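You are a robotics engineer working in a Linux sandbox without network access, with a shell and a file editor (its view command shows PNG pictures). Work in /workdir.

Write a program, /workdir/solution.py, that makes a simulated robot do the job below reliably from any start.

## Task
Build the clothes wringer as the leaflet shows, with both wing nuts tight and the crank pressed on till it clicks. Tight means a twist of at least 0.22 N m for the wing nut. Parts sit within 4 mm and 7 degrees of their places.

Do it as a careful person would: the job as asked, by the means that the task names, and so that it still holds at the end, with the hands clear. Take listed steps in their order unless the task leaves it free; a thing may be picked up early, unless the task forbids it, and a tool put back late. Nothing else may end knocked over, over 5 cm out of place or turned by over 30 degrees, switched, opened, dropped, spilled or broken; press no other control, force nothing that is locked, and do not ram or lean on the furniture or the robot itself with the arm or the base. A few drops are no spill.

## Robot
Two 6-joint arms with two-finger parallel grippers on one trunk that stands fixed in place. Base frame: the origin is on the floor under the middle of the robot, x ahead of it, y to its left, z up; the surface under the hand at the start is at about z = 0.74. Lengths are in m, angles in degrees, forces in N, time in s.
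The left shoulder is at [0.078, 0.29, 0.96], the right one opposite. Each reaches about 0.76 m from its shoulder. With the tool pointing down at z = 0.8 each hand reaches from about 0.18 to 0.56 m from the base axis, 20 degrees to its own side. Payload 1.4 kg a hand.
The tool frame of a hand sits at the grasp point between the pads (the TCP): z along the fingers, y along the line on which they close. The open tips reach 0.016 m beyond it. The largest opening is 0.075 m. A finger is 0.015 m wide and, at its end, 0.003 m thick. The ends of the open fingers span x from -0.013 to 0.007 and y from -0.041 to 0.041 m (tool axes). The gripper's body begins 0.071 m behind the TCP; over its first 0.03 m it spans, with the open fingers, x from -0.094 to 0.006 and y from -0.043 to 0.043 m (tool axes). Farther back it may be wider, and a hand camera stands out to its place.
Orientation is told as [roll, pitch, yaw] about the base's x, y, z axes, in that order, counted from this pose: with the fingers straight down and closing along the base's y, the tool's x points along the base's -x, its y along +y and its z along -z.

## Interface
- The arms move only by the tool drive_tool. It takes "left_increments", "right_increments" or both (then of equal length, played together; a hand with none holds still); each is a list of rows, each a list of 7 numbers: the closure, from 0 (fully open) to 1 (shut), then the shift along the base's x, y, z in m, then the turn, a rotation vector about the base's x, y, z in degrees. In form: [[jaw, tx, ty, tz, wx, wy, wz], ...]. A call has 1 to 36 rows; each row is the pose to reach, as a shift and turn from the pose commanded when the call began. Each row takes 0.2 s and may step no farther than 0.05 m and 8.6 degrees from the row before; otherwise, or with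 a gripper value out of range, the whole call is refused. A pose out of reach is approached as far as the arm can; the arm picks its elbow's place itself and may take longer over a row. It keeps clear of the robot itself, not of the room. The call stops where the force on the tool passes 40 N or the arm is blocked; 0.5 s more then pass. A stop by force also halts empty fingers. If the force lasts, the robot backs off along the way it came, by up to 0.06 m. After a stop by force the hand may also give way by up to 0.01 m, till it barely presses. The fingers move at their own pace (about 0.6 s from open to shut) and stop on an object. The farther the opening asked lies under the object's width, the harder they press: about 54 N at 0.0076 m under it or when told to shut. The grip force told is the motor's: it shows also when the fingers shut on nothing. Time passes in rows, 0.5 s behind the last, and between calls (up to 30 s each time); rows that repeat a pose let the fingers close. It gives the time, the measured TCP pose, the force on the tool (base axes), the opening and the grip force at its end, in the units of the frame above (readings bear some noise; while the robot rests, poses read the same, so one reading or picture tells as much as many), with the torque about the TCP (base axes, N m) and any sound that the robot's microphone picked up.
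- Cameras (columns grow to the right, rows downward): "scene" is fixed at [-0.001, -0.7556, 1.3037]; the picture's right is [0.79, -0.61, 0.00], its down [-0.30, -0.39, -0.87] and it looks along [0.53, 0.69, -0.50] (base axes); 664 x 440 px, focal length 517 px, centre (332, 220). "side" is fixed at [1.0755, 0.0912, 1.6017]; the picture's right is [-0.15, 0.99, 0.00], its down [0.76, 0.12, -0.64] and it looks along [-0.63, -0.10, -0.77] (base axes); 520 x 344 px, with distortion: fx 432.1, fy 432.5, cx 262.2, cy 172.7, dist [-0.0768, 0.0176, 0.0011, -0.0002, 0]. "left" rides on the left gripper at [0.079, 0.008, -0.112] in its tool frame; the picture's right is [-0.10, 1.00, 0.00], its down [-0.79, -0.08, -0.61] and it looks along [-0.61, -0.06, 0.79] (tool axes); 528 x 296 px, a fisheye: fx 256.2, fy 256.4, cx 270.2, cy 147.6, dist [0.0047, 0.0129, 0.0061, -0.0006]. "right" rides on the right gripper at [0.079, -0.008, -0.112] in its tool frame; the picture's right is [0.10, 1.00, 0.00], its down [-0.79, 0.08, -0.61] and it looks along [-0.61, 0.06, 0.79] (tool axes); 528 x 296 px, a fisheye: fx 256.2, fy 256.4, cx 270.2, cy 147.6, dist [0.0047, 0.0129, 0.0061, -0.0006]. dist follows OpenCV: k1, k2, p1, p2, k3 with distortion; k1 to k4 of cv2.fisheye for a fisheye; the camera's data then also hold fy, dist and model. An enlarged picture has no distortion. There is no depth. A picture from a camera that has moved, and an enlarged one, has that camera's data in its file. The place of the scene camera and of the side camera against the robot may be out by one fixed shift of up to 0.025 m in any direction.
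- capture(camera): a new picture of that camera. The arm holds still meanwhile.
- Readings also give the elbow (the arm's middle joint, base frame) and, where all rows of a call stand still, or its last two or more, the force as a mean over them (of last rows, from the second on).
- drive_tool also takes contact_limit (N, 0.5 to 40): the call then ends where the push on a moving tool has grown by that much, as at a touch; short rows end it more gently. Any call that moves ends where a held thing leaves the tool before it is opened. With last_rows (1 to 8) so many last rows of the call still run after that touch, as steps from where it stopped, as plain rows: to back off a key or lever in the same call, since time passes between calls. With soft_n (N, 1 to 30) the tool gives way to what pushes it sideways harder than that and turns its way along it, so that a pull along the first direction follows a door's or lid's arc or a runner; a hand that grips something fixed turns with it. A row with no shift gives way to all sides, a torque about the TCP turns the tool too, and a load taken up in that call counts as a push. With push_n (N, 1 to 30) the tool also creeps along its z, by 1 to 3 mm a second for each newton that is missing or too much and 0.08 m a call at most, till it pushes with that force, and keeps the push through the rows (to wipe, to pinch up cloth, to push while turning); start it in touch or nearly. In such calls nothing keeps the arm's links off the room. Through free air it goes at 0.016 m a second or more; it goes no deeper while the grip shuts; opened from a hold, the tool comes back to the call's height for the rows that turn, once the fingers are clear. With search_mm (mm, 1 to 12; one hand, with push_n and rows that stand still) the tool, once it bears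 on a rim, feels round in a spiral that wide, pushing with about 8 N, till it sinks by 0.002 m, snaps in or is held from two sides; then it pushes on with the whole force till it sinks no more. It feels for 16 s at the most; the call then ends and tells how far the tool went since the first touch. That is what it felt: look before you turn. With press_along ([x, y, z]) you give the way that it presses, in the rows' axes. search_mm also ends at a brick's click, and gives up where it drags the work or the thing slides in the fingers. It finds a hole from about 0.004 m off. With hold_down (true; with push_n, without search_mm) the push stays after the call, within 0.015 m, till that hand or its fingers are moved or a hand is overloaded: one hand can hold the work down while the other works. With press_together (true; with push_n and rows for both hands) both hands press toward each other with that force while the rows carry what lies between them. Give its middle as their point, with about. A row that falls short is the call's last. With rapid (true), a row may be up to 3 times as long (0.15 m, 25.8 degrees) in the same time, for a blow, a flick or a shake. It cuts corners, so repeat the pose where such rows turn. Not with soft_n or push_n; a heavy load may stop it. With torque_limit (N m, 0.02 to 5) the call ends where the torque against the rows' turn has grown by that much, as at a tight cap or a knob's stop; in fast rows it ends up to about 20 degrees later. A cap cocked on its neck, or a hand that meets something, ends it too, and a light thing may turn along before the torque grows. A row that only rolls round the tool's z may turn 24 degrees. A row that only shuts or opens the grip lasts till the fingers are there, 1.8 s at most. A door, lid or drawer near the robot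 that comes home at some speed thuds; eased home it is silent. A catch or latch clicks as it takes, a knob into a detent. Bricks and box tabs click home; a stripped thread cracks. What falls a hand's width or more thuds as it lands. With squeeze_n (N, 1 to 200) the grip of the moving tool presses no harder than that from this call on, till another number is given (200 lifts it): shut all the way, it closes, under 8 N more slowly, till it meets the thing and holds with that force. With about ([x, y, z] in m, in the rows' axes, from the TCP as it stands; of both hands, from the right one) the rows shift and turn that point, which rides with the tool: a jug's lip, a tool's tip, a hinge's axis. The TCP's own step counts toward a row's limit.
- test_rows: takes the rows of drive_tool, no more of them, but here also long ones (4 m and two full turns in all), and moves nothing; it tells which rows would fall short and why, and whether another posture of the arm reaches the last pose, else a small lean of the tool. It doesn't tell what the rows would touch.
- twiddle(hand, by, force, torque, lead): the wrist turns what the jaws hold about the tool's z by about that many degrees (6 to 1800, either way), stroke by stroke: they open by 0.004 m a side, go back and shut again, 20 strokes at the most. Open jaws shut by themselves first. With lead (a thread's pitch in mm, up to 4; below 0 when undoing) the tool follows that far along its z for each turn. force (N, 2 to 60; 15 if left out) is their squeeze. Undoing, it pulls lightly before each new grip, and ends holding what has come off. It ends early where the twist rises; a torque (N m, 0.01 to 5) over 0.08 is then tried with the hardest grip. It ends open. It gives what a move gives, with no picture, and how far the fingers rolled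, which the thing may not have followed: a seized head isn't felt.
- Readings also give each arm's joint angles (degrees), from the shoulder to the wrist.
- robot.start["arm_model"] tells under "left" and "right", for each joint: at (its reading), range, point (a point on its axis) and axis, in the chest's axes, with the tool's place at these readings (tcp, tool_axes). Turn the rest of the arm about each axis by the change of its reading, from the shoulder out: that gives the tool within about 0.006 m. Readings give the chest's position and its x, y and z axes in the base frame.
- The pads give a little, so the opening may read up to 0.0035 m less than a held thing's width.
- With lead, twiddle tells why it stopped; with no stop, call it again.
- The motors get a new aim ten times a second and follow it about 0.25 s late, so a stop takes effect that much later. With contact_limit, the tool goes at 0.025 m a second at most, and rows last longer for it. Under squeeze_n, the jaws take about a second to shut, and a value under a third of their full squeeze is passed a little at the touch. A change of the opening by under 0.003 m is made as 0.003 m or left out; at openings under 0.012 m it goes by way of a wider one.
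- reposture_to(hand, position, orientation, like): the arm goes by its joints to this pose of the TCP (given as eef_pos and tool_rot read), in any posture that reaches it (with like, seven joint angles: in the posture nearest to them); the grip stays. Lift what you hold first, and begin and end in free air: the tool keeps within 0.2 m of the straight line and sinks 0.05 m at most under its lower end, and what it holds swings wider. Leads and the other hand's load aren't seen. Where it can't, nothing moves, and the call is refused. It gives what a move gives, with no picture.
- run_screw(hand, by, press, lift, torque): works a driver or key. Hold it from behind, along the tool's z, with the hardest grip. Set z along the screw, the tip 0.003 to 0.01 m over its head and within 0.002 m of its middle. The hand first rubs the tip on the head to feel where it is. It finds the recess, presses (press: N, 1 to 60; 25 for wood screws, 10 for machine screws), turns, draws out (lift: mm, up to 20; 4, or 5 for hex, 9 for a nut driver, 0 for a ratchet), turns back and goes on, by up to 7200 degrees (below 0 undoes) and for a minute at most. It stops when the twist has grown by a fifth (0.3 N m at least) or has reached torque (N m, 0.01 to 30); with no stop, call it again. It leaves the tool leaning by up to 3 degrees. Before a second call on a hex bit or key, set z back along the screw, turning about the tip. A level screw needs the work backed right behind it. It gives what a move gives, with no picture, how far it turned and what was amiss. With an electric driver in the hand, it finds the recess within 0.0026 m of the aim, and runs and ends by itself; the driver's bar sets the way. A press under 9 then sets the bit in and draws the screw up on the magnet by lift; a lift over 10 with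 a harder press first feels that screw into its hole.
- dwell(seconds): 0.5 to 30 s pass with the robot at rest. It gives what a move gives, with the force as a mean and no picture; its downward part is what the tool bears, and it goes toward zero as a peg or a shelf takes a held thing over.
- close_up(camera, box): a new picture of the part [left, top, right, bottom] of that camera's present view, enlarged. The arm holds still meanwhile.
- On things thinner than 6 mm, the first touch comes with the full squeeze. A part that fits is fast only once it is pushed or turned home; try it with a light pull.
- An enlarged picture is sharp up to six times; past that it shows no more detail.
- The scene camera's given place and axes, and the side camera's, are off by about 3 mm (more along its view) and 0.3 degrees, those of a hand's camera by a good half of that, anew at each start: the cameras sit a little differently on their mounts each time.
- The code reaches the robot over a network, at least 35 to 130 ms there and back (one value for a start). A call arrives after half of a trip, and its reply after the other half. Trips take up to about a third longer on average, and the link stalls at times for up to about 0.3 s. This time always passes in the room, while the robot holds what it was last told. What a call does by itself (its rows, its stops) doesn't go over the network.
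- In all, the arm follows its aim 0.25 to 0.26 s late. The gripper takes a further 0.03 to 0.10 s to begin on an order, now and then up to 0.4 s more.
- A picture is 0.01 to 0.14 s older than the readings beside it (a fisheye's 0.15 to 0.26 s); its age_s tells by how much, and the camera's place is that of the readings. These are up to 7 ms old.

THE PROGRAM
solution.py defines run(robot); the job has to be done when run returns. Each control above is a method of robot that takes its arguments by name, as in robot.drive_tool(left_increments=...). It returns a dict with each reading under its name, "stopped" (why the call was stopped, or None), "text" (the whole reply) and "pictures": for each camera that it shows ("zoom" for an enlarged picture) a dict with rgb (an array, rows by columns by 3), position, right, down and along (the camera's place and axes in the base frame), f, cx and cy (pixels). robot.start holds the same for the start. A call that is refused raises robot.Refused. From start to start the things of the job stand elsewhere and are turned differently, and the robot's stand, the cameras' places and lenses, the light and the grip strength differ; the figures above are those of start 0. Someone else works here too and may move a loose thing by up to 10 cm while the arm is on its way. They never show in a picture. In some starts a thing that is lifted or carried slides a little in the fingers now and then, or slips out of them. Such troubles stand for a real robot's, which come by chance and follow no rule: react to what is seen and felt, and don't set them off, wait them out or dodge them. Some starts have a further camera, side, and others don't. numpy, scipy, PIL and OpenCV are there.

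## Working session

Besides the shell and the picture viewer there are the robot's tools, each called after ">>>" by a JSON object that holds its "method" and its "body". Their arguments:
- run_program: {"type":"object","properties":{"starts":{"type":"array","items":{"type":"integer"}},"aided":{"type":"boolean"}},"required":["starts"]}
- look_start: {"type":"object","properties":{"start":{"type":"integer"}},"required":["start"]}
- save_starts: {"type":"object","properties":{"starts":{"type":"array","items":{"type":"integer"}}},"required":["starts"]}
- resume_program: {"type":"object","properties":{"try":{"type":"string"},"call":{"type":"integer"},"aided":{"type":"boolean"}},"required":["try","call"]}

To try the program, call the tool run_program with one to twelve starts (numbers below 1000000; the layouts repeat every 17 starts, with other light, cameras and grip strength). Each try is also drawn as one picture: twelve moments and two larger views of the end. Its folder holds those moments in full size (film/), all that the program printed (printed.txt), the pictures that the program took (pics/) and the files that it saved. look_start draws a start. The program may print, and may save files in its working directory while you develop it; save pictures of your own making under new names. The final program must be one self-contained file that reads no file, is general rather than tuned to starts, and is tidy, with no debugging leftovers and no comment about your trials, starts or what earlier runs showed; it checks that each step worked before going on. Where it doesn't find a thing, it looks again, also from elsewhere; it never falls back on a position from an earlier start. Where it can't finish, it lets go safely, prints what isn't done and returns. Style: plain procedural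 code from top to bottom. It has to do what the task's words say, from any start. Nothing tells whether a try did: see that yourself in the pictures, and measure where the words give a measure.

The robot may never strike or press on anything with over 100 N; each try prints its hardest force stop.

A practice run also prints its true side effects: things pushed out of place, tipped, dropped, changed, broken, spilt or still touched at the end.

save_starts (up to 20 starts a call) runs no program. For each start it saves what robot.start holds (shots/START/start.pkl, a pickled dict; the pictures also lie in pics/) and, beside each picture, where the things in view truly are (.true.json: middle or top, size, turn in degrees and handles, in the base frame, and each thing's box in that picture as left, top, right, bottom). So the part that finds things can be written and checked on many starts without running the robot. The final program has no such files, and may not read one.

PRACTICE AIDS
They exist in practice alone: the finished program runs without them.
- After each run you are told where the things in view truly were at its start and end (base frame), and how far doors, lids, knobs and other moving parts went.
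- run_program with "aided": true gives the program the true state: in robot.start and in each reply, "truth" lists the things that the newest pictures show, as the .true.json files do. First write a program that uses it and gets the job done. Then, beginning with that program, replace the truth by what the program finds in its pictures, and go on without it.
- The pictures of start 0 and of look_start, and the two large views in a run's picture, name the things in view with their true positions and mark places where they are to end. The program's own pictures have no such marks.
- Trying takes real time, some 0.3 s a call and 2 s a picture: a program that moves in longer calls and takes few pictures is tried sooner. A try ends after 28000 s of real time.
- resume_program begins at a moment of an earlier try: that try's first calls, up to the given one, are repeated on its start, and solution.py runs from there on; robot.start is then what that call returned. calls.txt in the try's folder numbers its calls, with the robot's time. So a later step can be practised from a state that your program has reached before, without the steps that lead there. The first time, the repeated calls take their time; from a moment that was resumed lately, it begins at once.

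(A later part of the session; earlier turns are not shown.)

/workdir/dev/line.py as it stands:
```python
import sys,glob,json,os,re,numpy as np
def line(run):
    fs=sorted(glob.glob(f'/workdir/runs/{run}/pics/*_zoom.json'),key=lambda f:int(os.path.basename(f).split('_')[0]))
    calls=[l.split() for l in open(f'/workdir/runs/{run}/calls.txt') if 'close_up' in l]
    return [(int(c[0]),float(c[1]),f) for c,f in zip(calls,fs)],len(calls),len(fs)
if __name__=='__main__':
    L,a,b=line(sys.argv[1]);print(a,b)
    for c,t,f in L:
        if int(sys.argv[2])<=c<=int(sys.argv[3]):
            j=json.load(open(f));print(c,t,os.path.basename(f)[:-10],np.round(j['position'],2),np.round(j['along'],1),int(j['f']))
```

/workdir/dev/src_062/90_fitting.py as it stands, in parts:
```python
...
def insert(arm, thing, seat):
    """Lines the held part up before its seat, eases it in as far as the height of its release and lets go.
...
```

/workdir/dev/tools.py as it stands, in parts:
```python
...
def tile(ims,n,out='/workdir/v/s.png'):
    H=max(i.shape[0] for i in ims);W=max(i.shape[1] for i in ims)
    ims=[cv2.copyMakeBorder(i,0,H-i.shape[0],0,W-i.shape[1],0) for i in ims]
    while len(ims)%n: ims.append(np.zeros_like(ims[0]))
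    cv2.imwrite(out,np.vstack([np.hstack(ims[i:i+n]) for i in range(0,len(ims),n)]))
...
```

View /workdir/v/s.png

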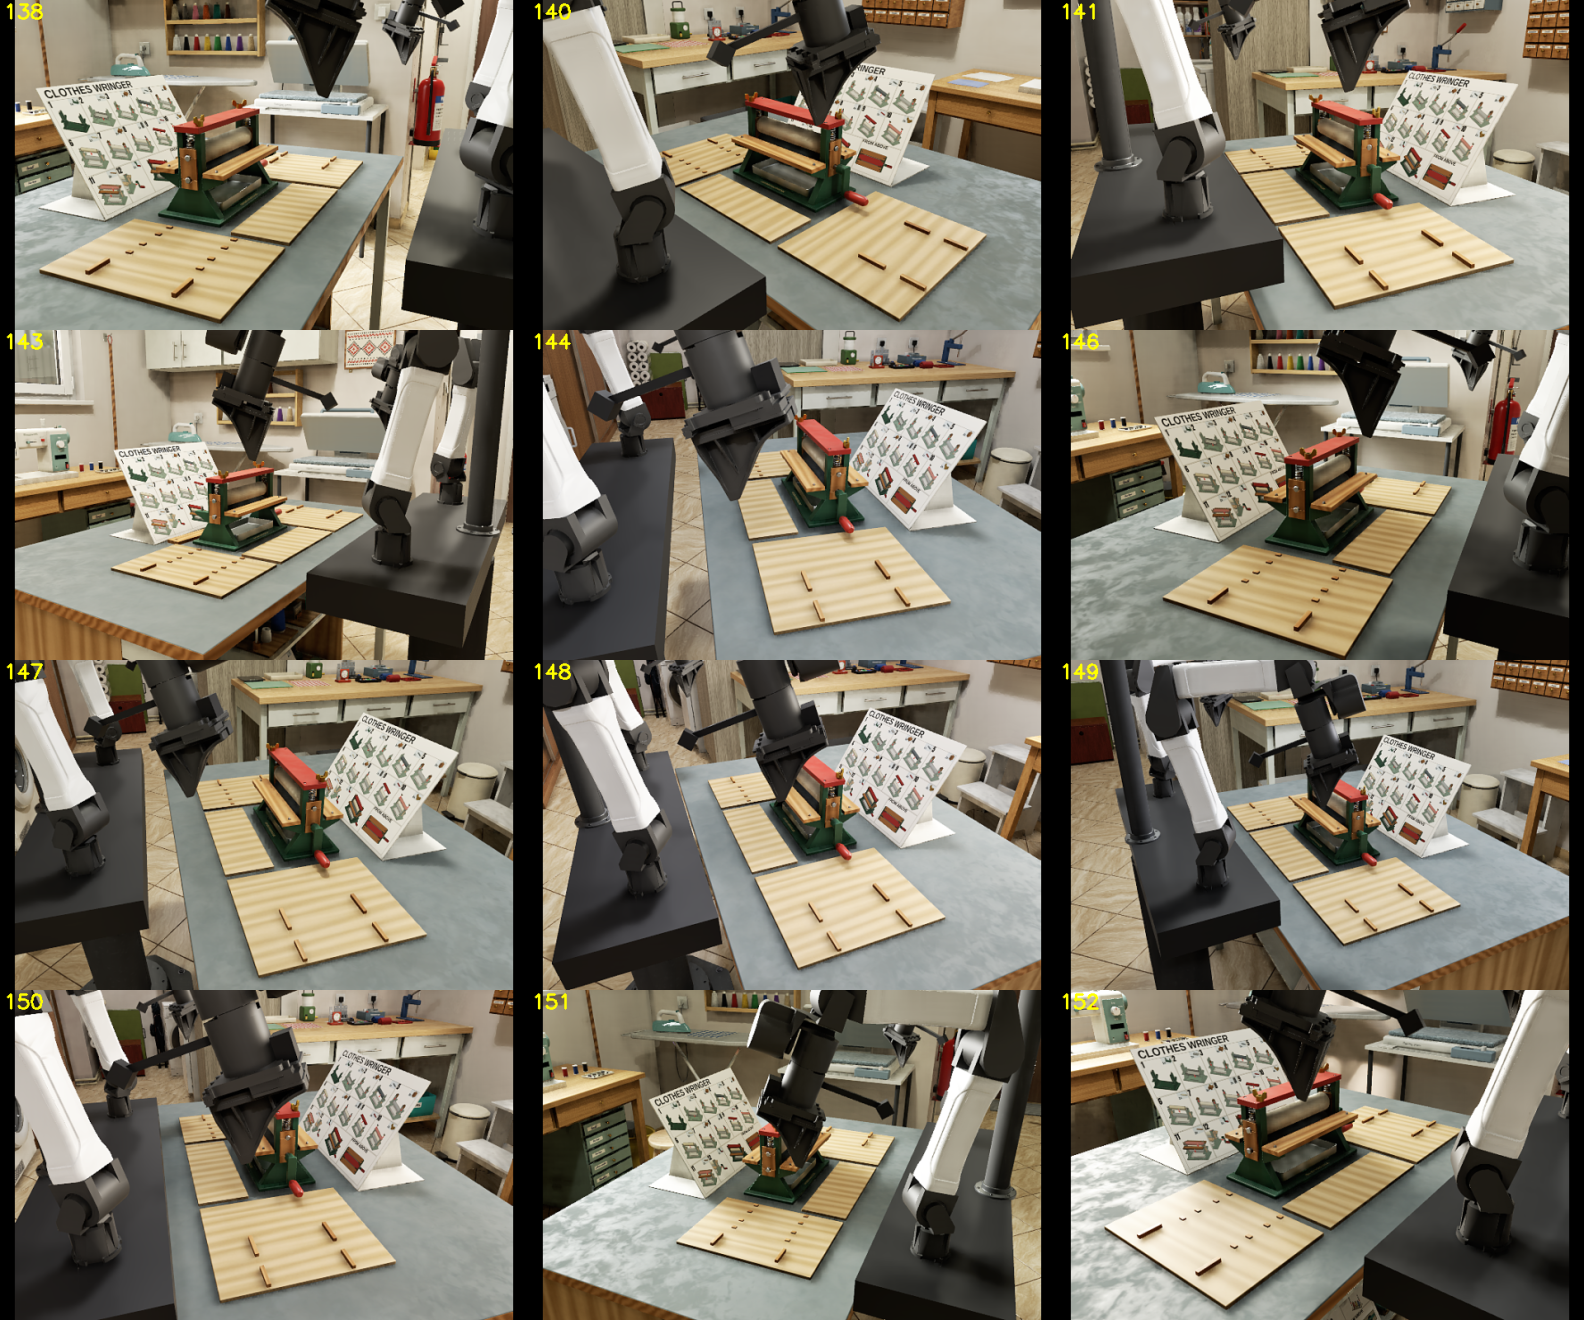

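```bash
cd /workdir; python3 - <<'E'
import sys;sys.path.insert(0,'dev')
from tools import *
from line import line
ims=[]
for s in (138,140,141,143,144,146,147,148,149,150,151,152):
    L=line(f'062_start{s}')[0]
    im=cv2.resize(cv2.imread(L[-1][2][:-4]+'png'),(330,330),interpolation=cv2.INTER_AREA);cv2.putText(im,str(s),(4,22),0,.8,(0,255,255),2);ims.append(im)
tile(ims,4)
E
python3 dev/line.py 062_start143 1000 1260 | awk '{printf "%s ",$0; if(NR%2==0) print ""}' | sed -E 's/ +/ /g' | head -70
```

```text
500 500 1000 2043.2 1063 [0.35 0.1 1.12] [ 0.8 -0.3 -0.5] 405 
1004 2059.6 1067 [ 0.36 -0.49 0.86] [ 1. 0.1 -0.2] 366 1006 2061.6 1069 [ 0.38 -0.49 0.83] [ 1. 0.1 -0.2] 366 
1008 2063.9 1071 [ 0.41 -0.49 0.81] [ 1. 0.1 -0.2] 366 1011 2067.6 1074 [ 0.41 -0.49 0.84] [ 1. 0.1 -0.2] 366 
1013 2075.2 1076 [ 0.33 -0.24 0.91] [ 0.3 1. -0.1] 366 1016 2080.5 1080 [0.38 0.19 1.01] [ 0.4 -0.7 -0.6] 366 
1018 2082.6 1082 [0.37 0.15 0.99] [ 0.4 -0.7 -0.6] 366 1020 2084.6 1084 [0.37 0.13 0.99] [ 0.4 -0.7 -0.6] 366 
1027 2095.0 1091 [0.37 0.13 0.98] [ 0.4 -0.7 -0.6] 366 1036 2113.4 1100 [0.35 0.11 1.13] [ 0.8 -0.3 -0.5] 411 
1040 2123.6 1104 [ 0.49 -0.08 1.12] [ 0.3 0.3 -0.9] 429 1042 2126.0 1106 [ 0.49 -0.16 1.1 ] [ 0.4 0.5 -0.8] 423 
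1044 2137.5 1108 [ 0.46 -0.02 1.16] [ 0.1 0.2 -1. ] 425 1046 2141.3 1110 [ 0.45 -0.18 1.11] [ 0.3 0.7 -0.7] 429 
1048 2152.6 1112 [ 0.46 -0.29 1.15] [ 0.3 0.3 -0.9] 425 1050 2155.4 1114 [ 0.4 -0.39 1.1 ] [ 0.6 0.5 -0.6] 427 
1054 2174.5 1118 [0.46 0.3 1.15] [ 0.3 -0.3 -0.9] 425 1056 2177.2 1120 [0.39 0.39 1.1 ] [ 0.6 -0.5 -0.6] 425 
1059 2192.8 1124 [ 0.19 -0.03 1.16] [ 0.5 -0. -0.8] 423 1061 2196.7 1126 [ 0.18 -0.18 1.1 ] [ 0.5 0.6 -0.6] 427 
1064 2211.8 1129 [ 0.2 -0.2 1.16] [ 0.3 -0.4 -0.9] 429 1066 2215.9 1131 [ 0.1 -0.3 1.1] [ 0.8 0.1 -0.6] 423 
1070 2232.8 1135 [0.21 0.35 1.15] [ 0.1 -0.4 -0.9] 427 1072 2236.3 1137 [0.12 0.39 1.1 ] [ 0.6 -0.5 -0.7] 423 
1075 2251.6 1140 [ 0.42 -0.44 1.12] [ 0.6 -0. -0.8] 427 1077 2253.5 1142 [ 0.37 -0.57 1.1 ] [ 0.7 0.2 -0.7] 423 
1080 2269.1 1145 [0.41 0.44 1.12] [ 0.6 0. -0.8] 429 1082 2271.0 1147 [0.36 0.56 1.1 ] [ 0.7 -0.2 -0.7] 425 
1085 2286.1 1150 [ 0.21 -0.47 1.15] [ 0.5 0. -0.9] 423 1087 2288.2 1152 [ 0.1 -0.57 1.1 ] [ 0.8 0.2 -0.6] 427 
1090 2301.0 1155 [0.15 0.44 1.12] [ 0.6 0.3 -0.7] 423 1092 2303.1 1157 [0.09 0.56 1.1 ] [ 0.7 -0.1 -0.7] 429 
1099 2322.9 1165 [0.35 0.11 1.12] [ 0.6 -0.6 -0.6] 407 1101 2329.9 1167 [0.6 0.2 1.14] [-0. -0.8 -0.7] 505 
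1102 2330.4 1168 [0.6 0.2 1.14] [-0. -0.8 -0.7] 1119 1103 2331.2 1169 [0.6 0.2 1.14] [-0. -0.8 -0.7] 1969 
1105 2338.4 1171 [0.66 0.34 0.92] [-0.2 -1. 0. ] 507 1106 2338.9 1172 [0.66 0.34 0.92] [-0.2 -1. 0. ] 1018 
1107 2339.8 1173 [0.66 0.34 0.92] [-0.2 -1. 0. ] 1969 1111 2354.6 1177 [ 0.5 -0.33 1.03] [ 0.4 0.9 -0.2] 502 
1112 2355.1 1178 [ 0.5 -0.33 1.03] [ 0.4 0.9 -0.2] 1969 1113 2355.3 1179 [ 0.5 -0.33 1.03] [ 0.4 0.9 -0.2] 1071 
1120 2375.2 1186 [0.35 0.1 1.12] [ 0.8 -0.3 -0.5] 405 1123 2382.5 1189 [0.48 0.06 1.12] [ 0.6 0.1 -0.8] 427 
1125 2384.3 1191 [0.48 0.15 1.1 ] [ 0.6 -0.1 -0.8] 423 1129 2402.3 1195 [ 0.46 -0.02 1.15] [ 0.1 0.2 -1. ] 423 
1131 2406.0 1197 [ 0.45 -0.18 1.1 ] [ 0.3 0.7 -0.7] 425 1136 2424.5 1202 [0.46 0.3 1.15] [ 0.3 -0.3 -0.9] 423 
1138 2427.2 1204 [0.39 0.39 1.1 ] [ 0.6 -0.5 -0.7] 425 1142 2444.0 1209 [ 0.46 -0.29 1.15] [ 0.3 0.3 -0.9] 422 
1144 2446.8 1211 [ 0.4 -0.39 1.1 ] [ 0.6 0.5 -0.6] 427 1146 2460.1 1213 [ 0.21 -0.08 1.15] [ 0. 0.4 -0.9] 427 
1148 2464.5 1215 [ 0.18 -0.18 1.1 ] [ 0.5 0.6 -0.6] 425 1152 2482.8 1219 [0.21 0.35 1.15] [ 0.1 -0.4 -0.9] 425 
1154 2486.4 1221 [0.12 0.39 1.1 ] [ 0.6 -0.5 -0.7] 423 1157 2501.9 1224 [ 0.2 -0.2 1.16] [ 0.3 -0.4 -0.9] 427 
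1159 2506.4 1226 [ 0.1 -0.29 1.1 ] [ 0.8 0.1 -0.6] 423 1162 2520.4 1229 [0.41 0.44 1.12] [ 0.6 0. -0.8] 427 
1164 2522.3 1231 [0.35 0.56 1.1 ] [ 0.7 -0.2 -0.7] 427 1167 2537.4 1234 [ 0.42 -0.44 1.12] [ 0.6 -0. -0.8] 427 
1169 2539.5 1236 [ 0.37 -0.57 1.1 ] [ 0.7 0.2 -0.7] 425 1172 2553.2 1239 [0.15 0.44 1.12] [ 0.6 0.3 -0.7] 425 
1174 2555.3 1241 [0.09 0.56 1.1 ] [ 0.8 -0.1 -0.6] 427 1177 2569.0 1245 [ 0.21 -0.47 1.15] [ 0.5 0. -0.9] 425 
1179 2571.3 1247 [ 0.1 -0.57 1.11] [ 0.8 0.2 -0.6] 429 1186 2589.9 1254 [0.35 0.1 1.12] [ 0.8 -0.3 -0.5] 405 
1189 2598.9 1257 [0.47 0.29 0.92] [ 0.7 -0.7 -0. ] 507 1190 2599.4 1258 [0.47 0.29 0.92] [ 0.7 -0.7 -0. ] 1177 
1191 2600.3 1259 [0.47 0.29 0.92] [ 0.7 -0.7 -0. ] 1892 1193 2606.8 1261 [0.42 0.19 1.03] [ 0.8 -0.6 -0.3] 502 
1194 2607.3 1262 [0.42 0.19 1.03] [ 0.8 -0.6 -0.3] 1183 1195 2608.1 1263 [0.42 0.19 1.03] [ 0.8 -0.6 -0.3] 1827 
1199 2622.4 1267 [ 0.67 -0.35 0.91] [-0.2 1. -0. ] 413 1200 2622.8 1268 [ 0.67 -0.35 0.91] [-0.2 1. -0. ] 1837 
1201 2623.4 1269 [ 0.67 -0.35 0.91] [-0.2 1. -0. ] 764 1206 2639.1 1274 [0.41 0.34 0.89] [ 0.9 -0.1 -0.4] 366 
1208 2641.0 1276 [0.43 0.34 0.85] [ 0.9 -0.1 -0.4] 366 1210 2643.0 1278 [0.45 0.34 0.83] [ 0.9 -0.1 -0.4] 366 
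1213 2647.0 1281 [0.45 0.34 0.86] [ 0.9 -0.1 -0.4] 366 1215 2653.6 1283 [0.3 0.2 0.93] [ 0.6 -0.7 -0.2] 366 
1219 2662.4 1287 [ 0.31 -0.01 1.04] [-0.1 0.7 -0.7] 366 1221 2664.4 1289 [0.33 0.02 1.01] [-0.1 0.7 -0.7] 366 
1223 2666.7 1291 [0.34 0.03 0.99] [-0.1 0.7 -0.7] 366 1230 2677.0 1298 [0.34 0.03 0.99] [-0.1 0.7 -0.7] 366 
1232 2682.7 1300 [ 0.42 -0.06 0.89] [ 0.9 0.5 -0.1] 366 1233 2683.1 1301 [ 0.42 -0.06 0.89] [ 0.9 0.5 -0.1] 352 
1235 2691.7 1303 [0.38 0.25 1.06] [ 0.6 -0.7 -0.3] 456 1236 2692.3 1304 [0.38 0.25 1.06] [ 0.6 -0.7 -0.3] 1177 
1237 2692.9 1305 [0.38 0.25 1.06] [ 0.6 -0.7 -0.3] 1906 1239 2695.8 1307 [ 0.42 -0.06 0.88] [ 0.9 0.5 -0.1] 354 
1240 2696.4 1308 [0.38 0.25 1.06] [ 0.6 -0.7 -0.3] 1185 1241 2697.0 1309 [0.38 0.25 1.06] [ 0.6 -0.7 -0.3] 1899 
1243 2700.1 1311 [ 0.42 -0.06 0.86] [ 0.9 0.5 -0. ] 353 1244 2700.8 1312 [0.38 0.25 1.06] [ 0.6 -0.7 -0.3] 1191 
1245 2701.4 1313 [0.38 0.25 1.06] [ 0.6 -0.7 -0.3] 1919 1249 2707.5 1318 [ 0.36 -0.04 0.86] [ 0.9 0.5 -0.1] 960 
1250 2708.1 1319 [0.38 0.25 1.06] [ 0.6 -0.7 -0.3] 1181 1251 2708.8 1320 [0.38 0.25 1.06] [ 0.6 -0.7 -0.3] 1919 
1256 2724.5 1325 [ 0.55 -0.29 1.01] [ 0.3 0.2 -0.9] 816 1259 2730.2 1328 [ 0.46 -0.32 0.89] [ 0.9 0.5 -0.1] 792 
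```

View /workdir/v/s.png

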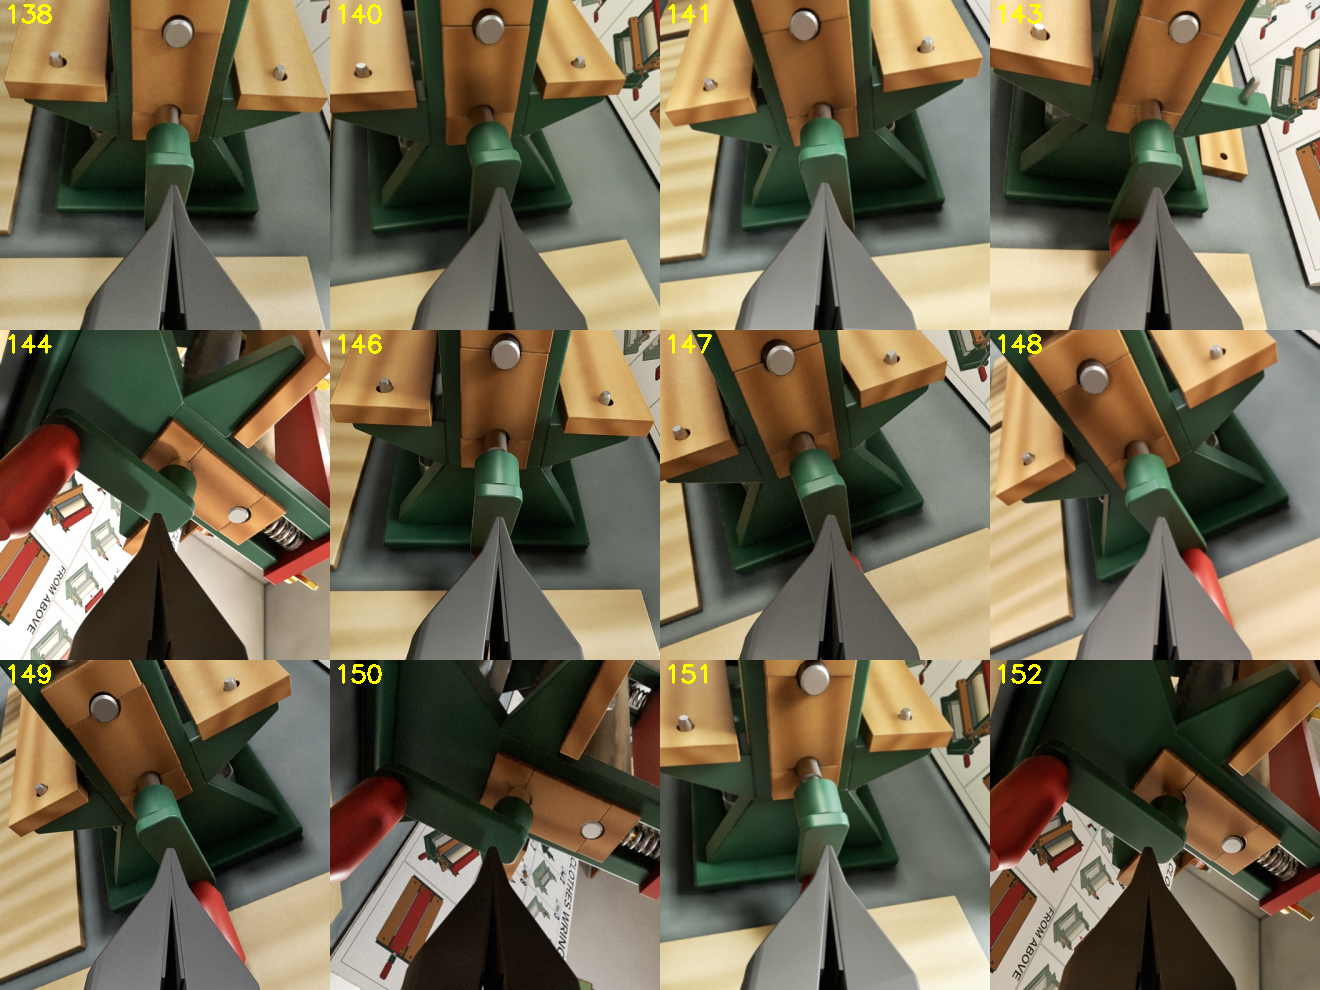

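```bash
cd /workdir; du -sh .; ls; ls runs | tail; wc -l src/*.py; cat src/95_job.py
```

```text
4.7G	.
ck
dev
keep
pics
runs
shots
solution.py
src
start0
v
062_start141
062_start143
062_start144
062_start146
062_start147
062_start148
062_start149
062_start150
062_start151
062_start152
   203 src/10_geometry.py
   161 src/20_models.py
   209 src/30_vision.py
   205 src/40_arms.py
   274 src/50_motion.py
   185 src/60_sight.py
   295 src/65_search.py
   145 src/70_survey.py
   311 src/75_grips.py
    47 src/80_seats.py
   301 src/85_handling.py
   115 src/88_nuts.py
    93 src/89_crank.py
   289 src/90_fitting.py
   100 src/95_job.py
  2933 total


# ---------------------------------------------------------------- the job

MOST_TROUBLES = 11
MOST_STEPS = 40


def held_things():
    return [thing for arm in cell.arms for thing in held_by(arm)]


def look_for(seat):
    """Searches the table for a missing part. If it isn't there, it may be in its seat after all, which is checked next."""
    search(seat.kind)
    if lacking(seat.kind):
        seat.part, seat.troubles = make_thing(seat.kind, seat.goal, cell.frame), seat.troubles + 3
        cell.things.append(seat.part)
        raise RuntimeError(f'a {seat.kind} is missing')


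def advance(seat):
    """Takes the next step toward filling a seat."""
    if seat.part is not None:
        if seat.kind == 'wing nut':
            tighten(seat)
        if seat.kind == 'crank':
            press_crank(seat)
        seat.done = True
    elif held_things():
        carry_on(held_things()[0], seat)
    elif lacking(seat.kind):
        look_for(seat)
    else:
        if seat.kind == 'crank':
            find_shaft(seat)
        loose = [thing for thing in held_by(None) if thing.kind == seat.kind]
        on_frame = [thing for thing in loose if middle_of(thing)[2] > cell.table + 0.06]
        pick_up(*choose_pick(on_frame or loose, seat))


def recover(seat):
    """After a trouble, finds out how things stand. A part that keeps giving trouble is laid down, to be taken anew."""
    for arm in cell.arms:
        relax(arm)
        for thing in held_by(arm):
            check_hold(arm, thing)
            if seat.troubles % 3 == 0:
                put_away(arm, thing)
            else:
                pull_free(arm, thing)
        if not held_by(arm) and finger_room(arm) < 0.015 and seat.troubles % 4:
            let_go(arm, arm.width)
    regain_frame()
    if seat.part is not None:
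        check_seat(seat, [])


def fill(seat):
    """Fills a seat step by step, and goes on from where things are if a step goes wrong."""
    step = advance
    for arm in cell.arms:
        arm.tried = []
    for _ in range(MOST_STEPS):
        try:
            step(seat)
            step = advance
        except cell.mishaps as trouble:
            print(f'{seat.kind}: {trouble}')
            seat.troubles, step = seat.troubles + 1, recover
        if seat.done or seat.troubles > MOST_TROUBLES:
            break
    if not seat.done:
        raise RuntimeError(f'the {seat.kind} could not be fitted')


def clear_hand(arm):
    relax(arm)
    for thing in held_by(arm):
        put_away(arm, thing)
    park(arm)


def run(robot):
    set_up(robot)
    cell.seats = leaflet_seats()
    try:
        find_frame()
        survey()
        for seat in cell.seats:
            fill(seat)
    except cell.mishaps as trouble:
        print(f'Giving up: {trouble}')
    for arm in cell.arms:
        try:
            clear_hand(arm)
        except cell.mishaps as trouble:
            print(f'The {arm.name} hand is not clear: {trouble}')
    undone = [seat.kind for seat in cell.seats if not seat.done]
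    print('Not done: ' + ', '.join(undone) if undone else 'The wringer is built.')
```

```bash
cd /workdir; cat src/90_fitting.py
```

```text
# ---------------------------------------------------------------- fitting parts into their seats

FASTENERS = {'wing nut': 7 * MM, 'crank': 10 * MM}
PUSHES = {'grey roller': 2, 'cream roller': 2, 'drip pan': 3, 'bridge': 3, 'feed board': 4}
OVER_BEARINGS = 26 * MM


def site_points(seat, level):
    """The seat's sites with the part at that distance from its place."""
    return apply(cell.frame.pose, apply(seat.place, seat.sites) - level * seat.way)


def across(seat, vectors):
    """The two components, in the frame's axes, that lie across the seat's way."""
    return np.delete(vectors, np.abs(seat.way).argmax(), axis=-1)


def vagueness(seat, spread):
    """How large a spread of a site's place is against the seat's aim, and along the way against 2 mm."""
    axes = cell.frame.pose[:3, :3]
    sizes = np.sqrt(np.diag(axes.T @ spread[:3, :3] @ axes))
    return max(*across(seat, sizes) / seat.aim, sizes @ np.abs(seat.way) / (2 * MM))


def vantages(arm, thing, seat, level):
    """For near and far looks at a part before its seat: the points looked at, the distances, the sides and their costs.

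    A look costs the more, the less it would tell of how the part lies to its seat, and if it has been tried.
    """
    points, screens = site_points(seat, level), arm_bodies(other_arm(arm))
    sides = np.array(2 * directions((22, 40, 60, 78), 180 - arm.side * np.arange(-60, 121, 15)))
    far = np.arange(len(sides)) >= len(sides) / 2
    distances = 0.22 + 0.07 * far + 0.4 * np.ptp(points[:, 1])
    eyes = points.mean(0) + distances[:, None] * sides
    costs = sum((10 * (np.linalg.norm(eyes - eye, axis=1) < 0.12) for eye in seat.eyes), 3.0 * far)
    for point in points:
        belief = inverse(doubt_against_frame(thing, point) + spread_of(0.7 * MM, 0.3))
        for number, eye in enumerate(eyes):
            blur = sum(blur_from(eye, point, body, screens) for body in (cell.frame, thing))
            costs[number] += 25 * np.log(vagueness(seat, inverse(belief + inverse(blur)))) / len(points)
    return points, distances, sides, costs


def post_camera(arm, seat, looks, avoid=()):
    """Brings a hand's camera to the best of the looks that it can reach. Tells whether there was one."""
    posted = look_from(arm, *looks, avoid)
    seat.eyes += [eye_of(arm)] * posted
    return posted


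def post_watcher(arm, thing, seat, level):
    """Has the other hand watch the held part and the frame, out of the working hand's way. Tells whether it sees the frame."""
    watcher, last, seen = other_arm(arm), part_at(seat, seat.height) @ inverse(thing.pose), set()
    tools = [last, last @ pose(-0.06 * Z), shifted(last, 0.06 * Z)]
    if thing.kind == 'wing nut':
        tools += [about(cell.frame.pose @ seat.place, turn(Z, -angle)) @ last for angle in (STROKE / 2, STROKE)]
    avoid = [body for tool in tools for body in arm_bodies(arm, tool, 0.06)]
    for enough in (1.3, 1.8, np.inf):
        if not post_camera(watcher, seat, vantages(watcher, thing, seat, level), avoid):
            break
        seen = measure([watcher], thing, seat, level, 0.2) | measure([watcher], thing, seat, level)
        if len(seen) == 2 and all(vagueness(seat, doubt_against_frame(thing, point)) < enough for point in site_points(seat, level)):
            break
    return 'frame' in seen


def measure(cameras, thing, seat, level, radius=0.06):
    """Looks at the frame and the part at the seat's sites. Returns the kinds of those that were seen."""
    points = site_points(seat, level)
    seen = set()
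    for camera in cameras:
        screens = bodies_of([cell.frame]) + [body for arm in cell.arms for body in arm_bodies(arm)[:3]]
        shown = [point for point in points if in_lens(camera, point)[1] > 0
                 and screened(screens, eye_of(camera), point + block((-15, 15), (-15, 15), (5, 20)) * MM).mean() < 0.8]
        close = shown and radius < 0.1 and seat.kind != 'drip pan'
        for point, reach in [(point, radius) for point in shown] if close else [(points.mean(0), 0.2)]:
            view = snap(camera, point, reach)
            framed = observe(view, cell.frame, 6)
            seen |= {'frame'} if framed else set()
            seen |= {thing.kind} if observe(view, thing, bold=framed or thing.holder is not other_arm(camera)) else set()
    return seen


def part_at(seat, level):
    """The pose that is aimed at for the part at that distance from its place."""
    return cell.frame.pose @ shifted(seat.goal, seat.aside - level * seat.way)


def offsets(thing, seat, level):
    """How far the part's sites lie from where they are aimed at for a level, in the frame's axes."""
    symmetry = min(symmetries(thing.kind), key=lambda symmetry: gap(seat.place @ symmetry, seat.goal)[1])
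    sites = apply(inverse(symmetry), seat.sites)
    return (apply(place_of(thing), sites) - apply(part_at(seat, level), sites)) @ cell.frame.pose[:3, :3]


def level_of(thing, seat):
    """How far the part's hindmost site has still to go."""
    return (-offsets(thing, seat, 0) @ seat.way).max()


def line_up(arm, thing, seat, cameras, level):
    for attempt in range(6):
        tool = part_at(seat, level) @ inverse(thing.pose)
        if clearance(gripper(arm.width), tool[None], obstacles_for(thing))[0] < -MM:
            raise RuntimeError(f'the {thing.kind} has shifted in the fingers')
        settle(arm, tool, cell.frame.pose[:3, :3] @ seat.way)
        if attempt > 1 and gap(true_pose(arm), tool)[0] > 7 * MM:
            raise RuntimeError(f'something holds the {thing.kind} back')
        if thing.kind not in measure(cameras, thing, seat, level):
            check_hold(arm, thing)
        if (np.abs(across(seat, offsets(thing, seat, level))) < seat.aim).all():
            break


def rub(arm, thing, seat, radius):
    """Leads a part round a small circle while it bears lightly, so that it drops over its pins or between its ribs.

    It may turn between the pads meanwhile.
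    """
    tool = part_at(seat, min(seat.mouth - 5 * MM, level_of(thing, seat) - 4 * MM)) @ inverse(thing.pose)
    circle = [shifted(tool, radius * rot(Z, angle) @ X) for angle in range(0, 420, 30)]
    work(arm, circle + [tool] * 2, 0.002)
    cell.doubt += upset(thing) / 36


def ease_in(arm, thing, seat, cameras, level):
    """Moves the part on to a level, a large one with more pushes if it lags. Tells whether its guides have taken it."""
    way, taken = cell.frame.pose[:3, :3] @ seat.way, max(seat.mouth - 4 * MM, level + 2 * MM)
    for push in range(PUSHES.get(thing.kind, 1)):
        if push and 'roller' not in thing.kind and level_of(thing, seat) > seat.mouth - 4 * MM:
            rub(arm, thing, seat, (0.5 + 1.5 * push if thing.kind == 'feed board' else 2) * MM)
            work(arm, [part_at(seat, level) @ inverse(thing.pose)] * 2, 0.002)
        else:
            drive(arm, [shifted(arm.command, (level_of(thing, seat) - level) * way)] * 3, 0.002)
        measure(cameras, thing, seat, level)
        if level_of(thing, seat) < min(taken, level + (2 + 3 * (push > 0)) * MM):
            break
    if thing.kind == 'drip pan':
        return level_of(thing, seat) < seat.mouth and (np.abs(across(seat, offsets(thing, seat, level).mean(0))) < seat.aim).all()
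    if thing.kind == 'wing nut':
        return start_thread(arm, seat, part_at(seat, seat.height) @ inverse(thing.pose))
    if thing.kind == 'crank':
        return slide_on(arm, thing, seat, cameras)
    astray = thing.kind in PLANKS and (np.abs(across(seat, offsets(thing, seat, level) + seat.aside)) > 3.3 * seat.aim).any()
    return level_of(thing, seat) < taken and not astray


def slide_on(arm, crank, seat, cameras):
    """Pushes the held crank lightly along the shaft. Tells whether it got so far that it will hang there."""
    for force in (1.5, 3, 4.5, 6):
        if level_of(crank, seat) < seat.height:
            break
        arm.thrusts = [(crank.pose[:3, 3], force * cell.frame.pose[:3, 1])]
        drive(arm, [arm.command] * 3, 0.003)
        measure(cameras, crank, seat, seat.height)
    relax(arm)
    return level_of(crank, seat) < seat.height + 3 * MM


def lower(arm, distance):
    """Lowers a held part between its guides in short stretches, until it has gone so far or sticks."""
    start = true_pose(arm)
    for depth in np.linspace(0, distance, int(distance / 0.02) + 2)[1:]:
        target = shifted(start, -depth * Z)
        if work(arm, [target] * 2, 0.007) or gap(true_pose(arm), target)[0] > 0.008:
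            return relax(arm)


def insert(arm, thing, seat):
    """Lines the held part up before its seat, eases it in as far as the height of its release and lets go.

    If it lands on its guides instead, it is lifted and tried again, aimed a little aside and watched from elsewhere.
    """
    def tool(level):
        return part_at(seat, level) @ inverse(thing.pose)

    park(other_arm(arm))
    seat.aside, hover, entered = np.zeros(3), seat.mouth + 4 * MM, max(seat.height, seat.mouth - 0.01)
    arm.tried.append(tool(seat.height))
    travel(arm, tool(hover + 0.014))
    check_hold(arm, thing)
    seen = measure([arm], thing, seat, hover + 0.014)
    cameras = [arm] + [other_arm(arm)] * post_watcher(arm, thing, seat, hover + 0.014)
    if 'frame' not in seen and len(cameras) < 2:
        cell.doubt += upset(cell.frame)
        raise RuntimeError('the frame is not seen where it was')
    for attempt in range(5):
        line_up(arm, thing, seat, cameras, hover)
        if ease_in(arm, thing, seat, cameras, entered):
            break
        miss = offsets(thing, seat, hover).mean(0) * (1 - np.abs(seat.way))
        if thing.kind != 'drip pan':
            seat.aside = rot(seat.way, 120) @ seat.aside if attempt else -seat.aim.mean() * unit(miss)
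        glide(arm, shifted(true_pose(arm), -0.015 * cell.frame.pose[:3, :3] @ seat.way), pace=0.005)
        check_hold(arm, thing)
        if attempt % 2 == (thing.kind not in PLANKS):
            cameras = [arm] + [other_arm(arm)] * post_watcher(arm, thing, seat, level_of(thing, seat))
    else:
        raise RuntimeError(f'the {thing.kind} does not go in')
    seat.aside = np.zeros(3)
    if 'roller' in thing.kind:
        lower(arm, level_of(thing, seat) - OVER_BEARINGS - 0.014)
        line_up(arm, thing, seat, cameras, OVER_BEARINGS)
        entered = OVER_BEARINGS
    if seat.height < entered and thing.kind != 'crank':
        lower(arm, np.clip(level_of(thing, seat), entered - 5 * MM, entered + 3 * MM) - seat.height)
    if thing.borne > 2:
        thing.borne = 0.0
        limit_sag(arm)
        drive(arm, [arm.command] * 2, 0.004)
    hand_over(thing, cell.frame)
    if thing.kind in FASTENERS:
        seat.goal = pose(seat.place[:3, 3], thing.pose[:3, :3])
    else:
        thing.pose = seat.goal = min(seat.place @ symmetries(thing.kind), key=lambda place: gap(place, seat.goal)[1])
    seat.part = thing
    let_go(arm, thing.width)
    check_seat(seat, cameras)


def sits(seat, cameras):
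    """Whether the cameras show the part in its seat; a fastener need only be started."""
    thing, rest = seat.part, FASTENERS.get(seat.kind, 0)
    thing.pose = shifted(seat.goal, -rest / 2 * seat.way)
    doubt = 1.5 * MM + np.abs(seat.way) * rest / 3
    if thing.kind == 'wing nut':
        seen = any([look_at_nut(camera, thing, doubt) for camera in cameras])
    else:
        take_up(thing, doubt, 1.5)
        seen = thing.kind in measure(cameras, thing, seat, rest / 2)
    upright = 'roller' in thing.kind or rest or abs(thing.pose[2, 2]) > np.cos(np.radians(6))
    shift = apply(thing.pose, thing.model.centre) - apply(seat.goal, thing.model.centre) if not rest else offsets(thing, seat, 0)[0]
    return (seen and upright and -3 * MM < level_of(thing, seat) < rest + 2.5 * MM
            and np.linalg.norm(across(seat, shift)) < (3 if thing.kind == 'drip pan' else 3.8) * MM
            and np.abs(across(seat, offsets(thing, seat, 0))).max() < 6 * MM)


def find_stray(thing, seat, views):
    """Gives a part the pose in which it has stuck in its guides, or in which a plank has come to lie by its pins.

    Tells whether there is such a pose.
    """
    def evidence(level):
        thing.pose = shifted(seat.goal, -level * seat.way)
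        take_up(thing, 4 * MM, min(8, 0.4 / thing.model.size))
        return sum(fit_in(view, thing, cell.doubt).evidence for view in views)

    if thing.kind not in PLANKS:
        evidence(max(np.arange(0, seat.mouth + 0.012, 0.008), key=evidence))
        return True
    known, middle = parts_known(but=thing), apply(cell.frame.pose, seat.place[:3, 3])
    rotations = [cell.frame.pose[:3, :3] @ rot(Z, yaw) @ rot(X, tilt) @ rot(Y, lean)
                 for yaw, tilt, lean in block((-4, 0, 4), (-3, 0, 3), range(-54, 55, 18))]
    finds = [weigh(led_by(view, views), thing.kind, place, known) for view in views for level in middle[2] + np.array([0, 0.012])
             for place in candidates(view, thing.kind, rotations, level, middle[:2] - 0.05, middle[:2] + 0.05, known, 4)]
    best = max(finds, key=lambda find: find.evidence)
    thing.pose = inverse(cell.frame.pose) @ best.place
    take_up(thing, MM, 1)
    return best.evidence > 30


def check_seat(seat, cameras):
    """Makes sure that the part sits, if need be by looks from elsewhere. If it doesn't, it is a loose part again."""
    if cameras and sits(seat, cameras):
        return
    thing, views, times_high = seat.part, [], 0
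    arm = cell.arms[int(seat.place[1, 3] < 0)]
    for arm in (arm, arm, other_arm(arm)):
        thing.pose = shifted(seat.goal, -seat.mouth * seat.way)
        park(other_arm(arm))
        thing.pose = seat.goal
        take_up(thing, 4 * MM, 2)
        looks = vantages(arm, thing, seat, 0)
        thing.pose = shifted(seat.goal, -seat.mouth * seat.way)
        if post_camera(arm, seat, looks):
            views.append(snap(arm, site_points(seat, seat.mouth / 2).mean(0), thing.model.size + seat.mouth / 2 + 0.03))
            observe(views[-1], cell.frame, 6)
            if sits(seat, [arm]):
                return
            times_high += level_of(thing, seat) > FASTENERS.get(seat.kind, 5 * MM) + 4 * MM
        if times_high > 1:
            break
    seat.part = None
    if not (views and find_stray(thing, seat, views) and sum(observe(view, thing, 8) for view in views)):
        lose(thing, 'is not in its seat')
    hand_over(thing, None)
    raise RuntimeError(f'the {thing.kind} sits amiss')
```

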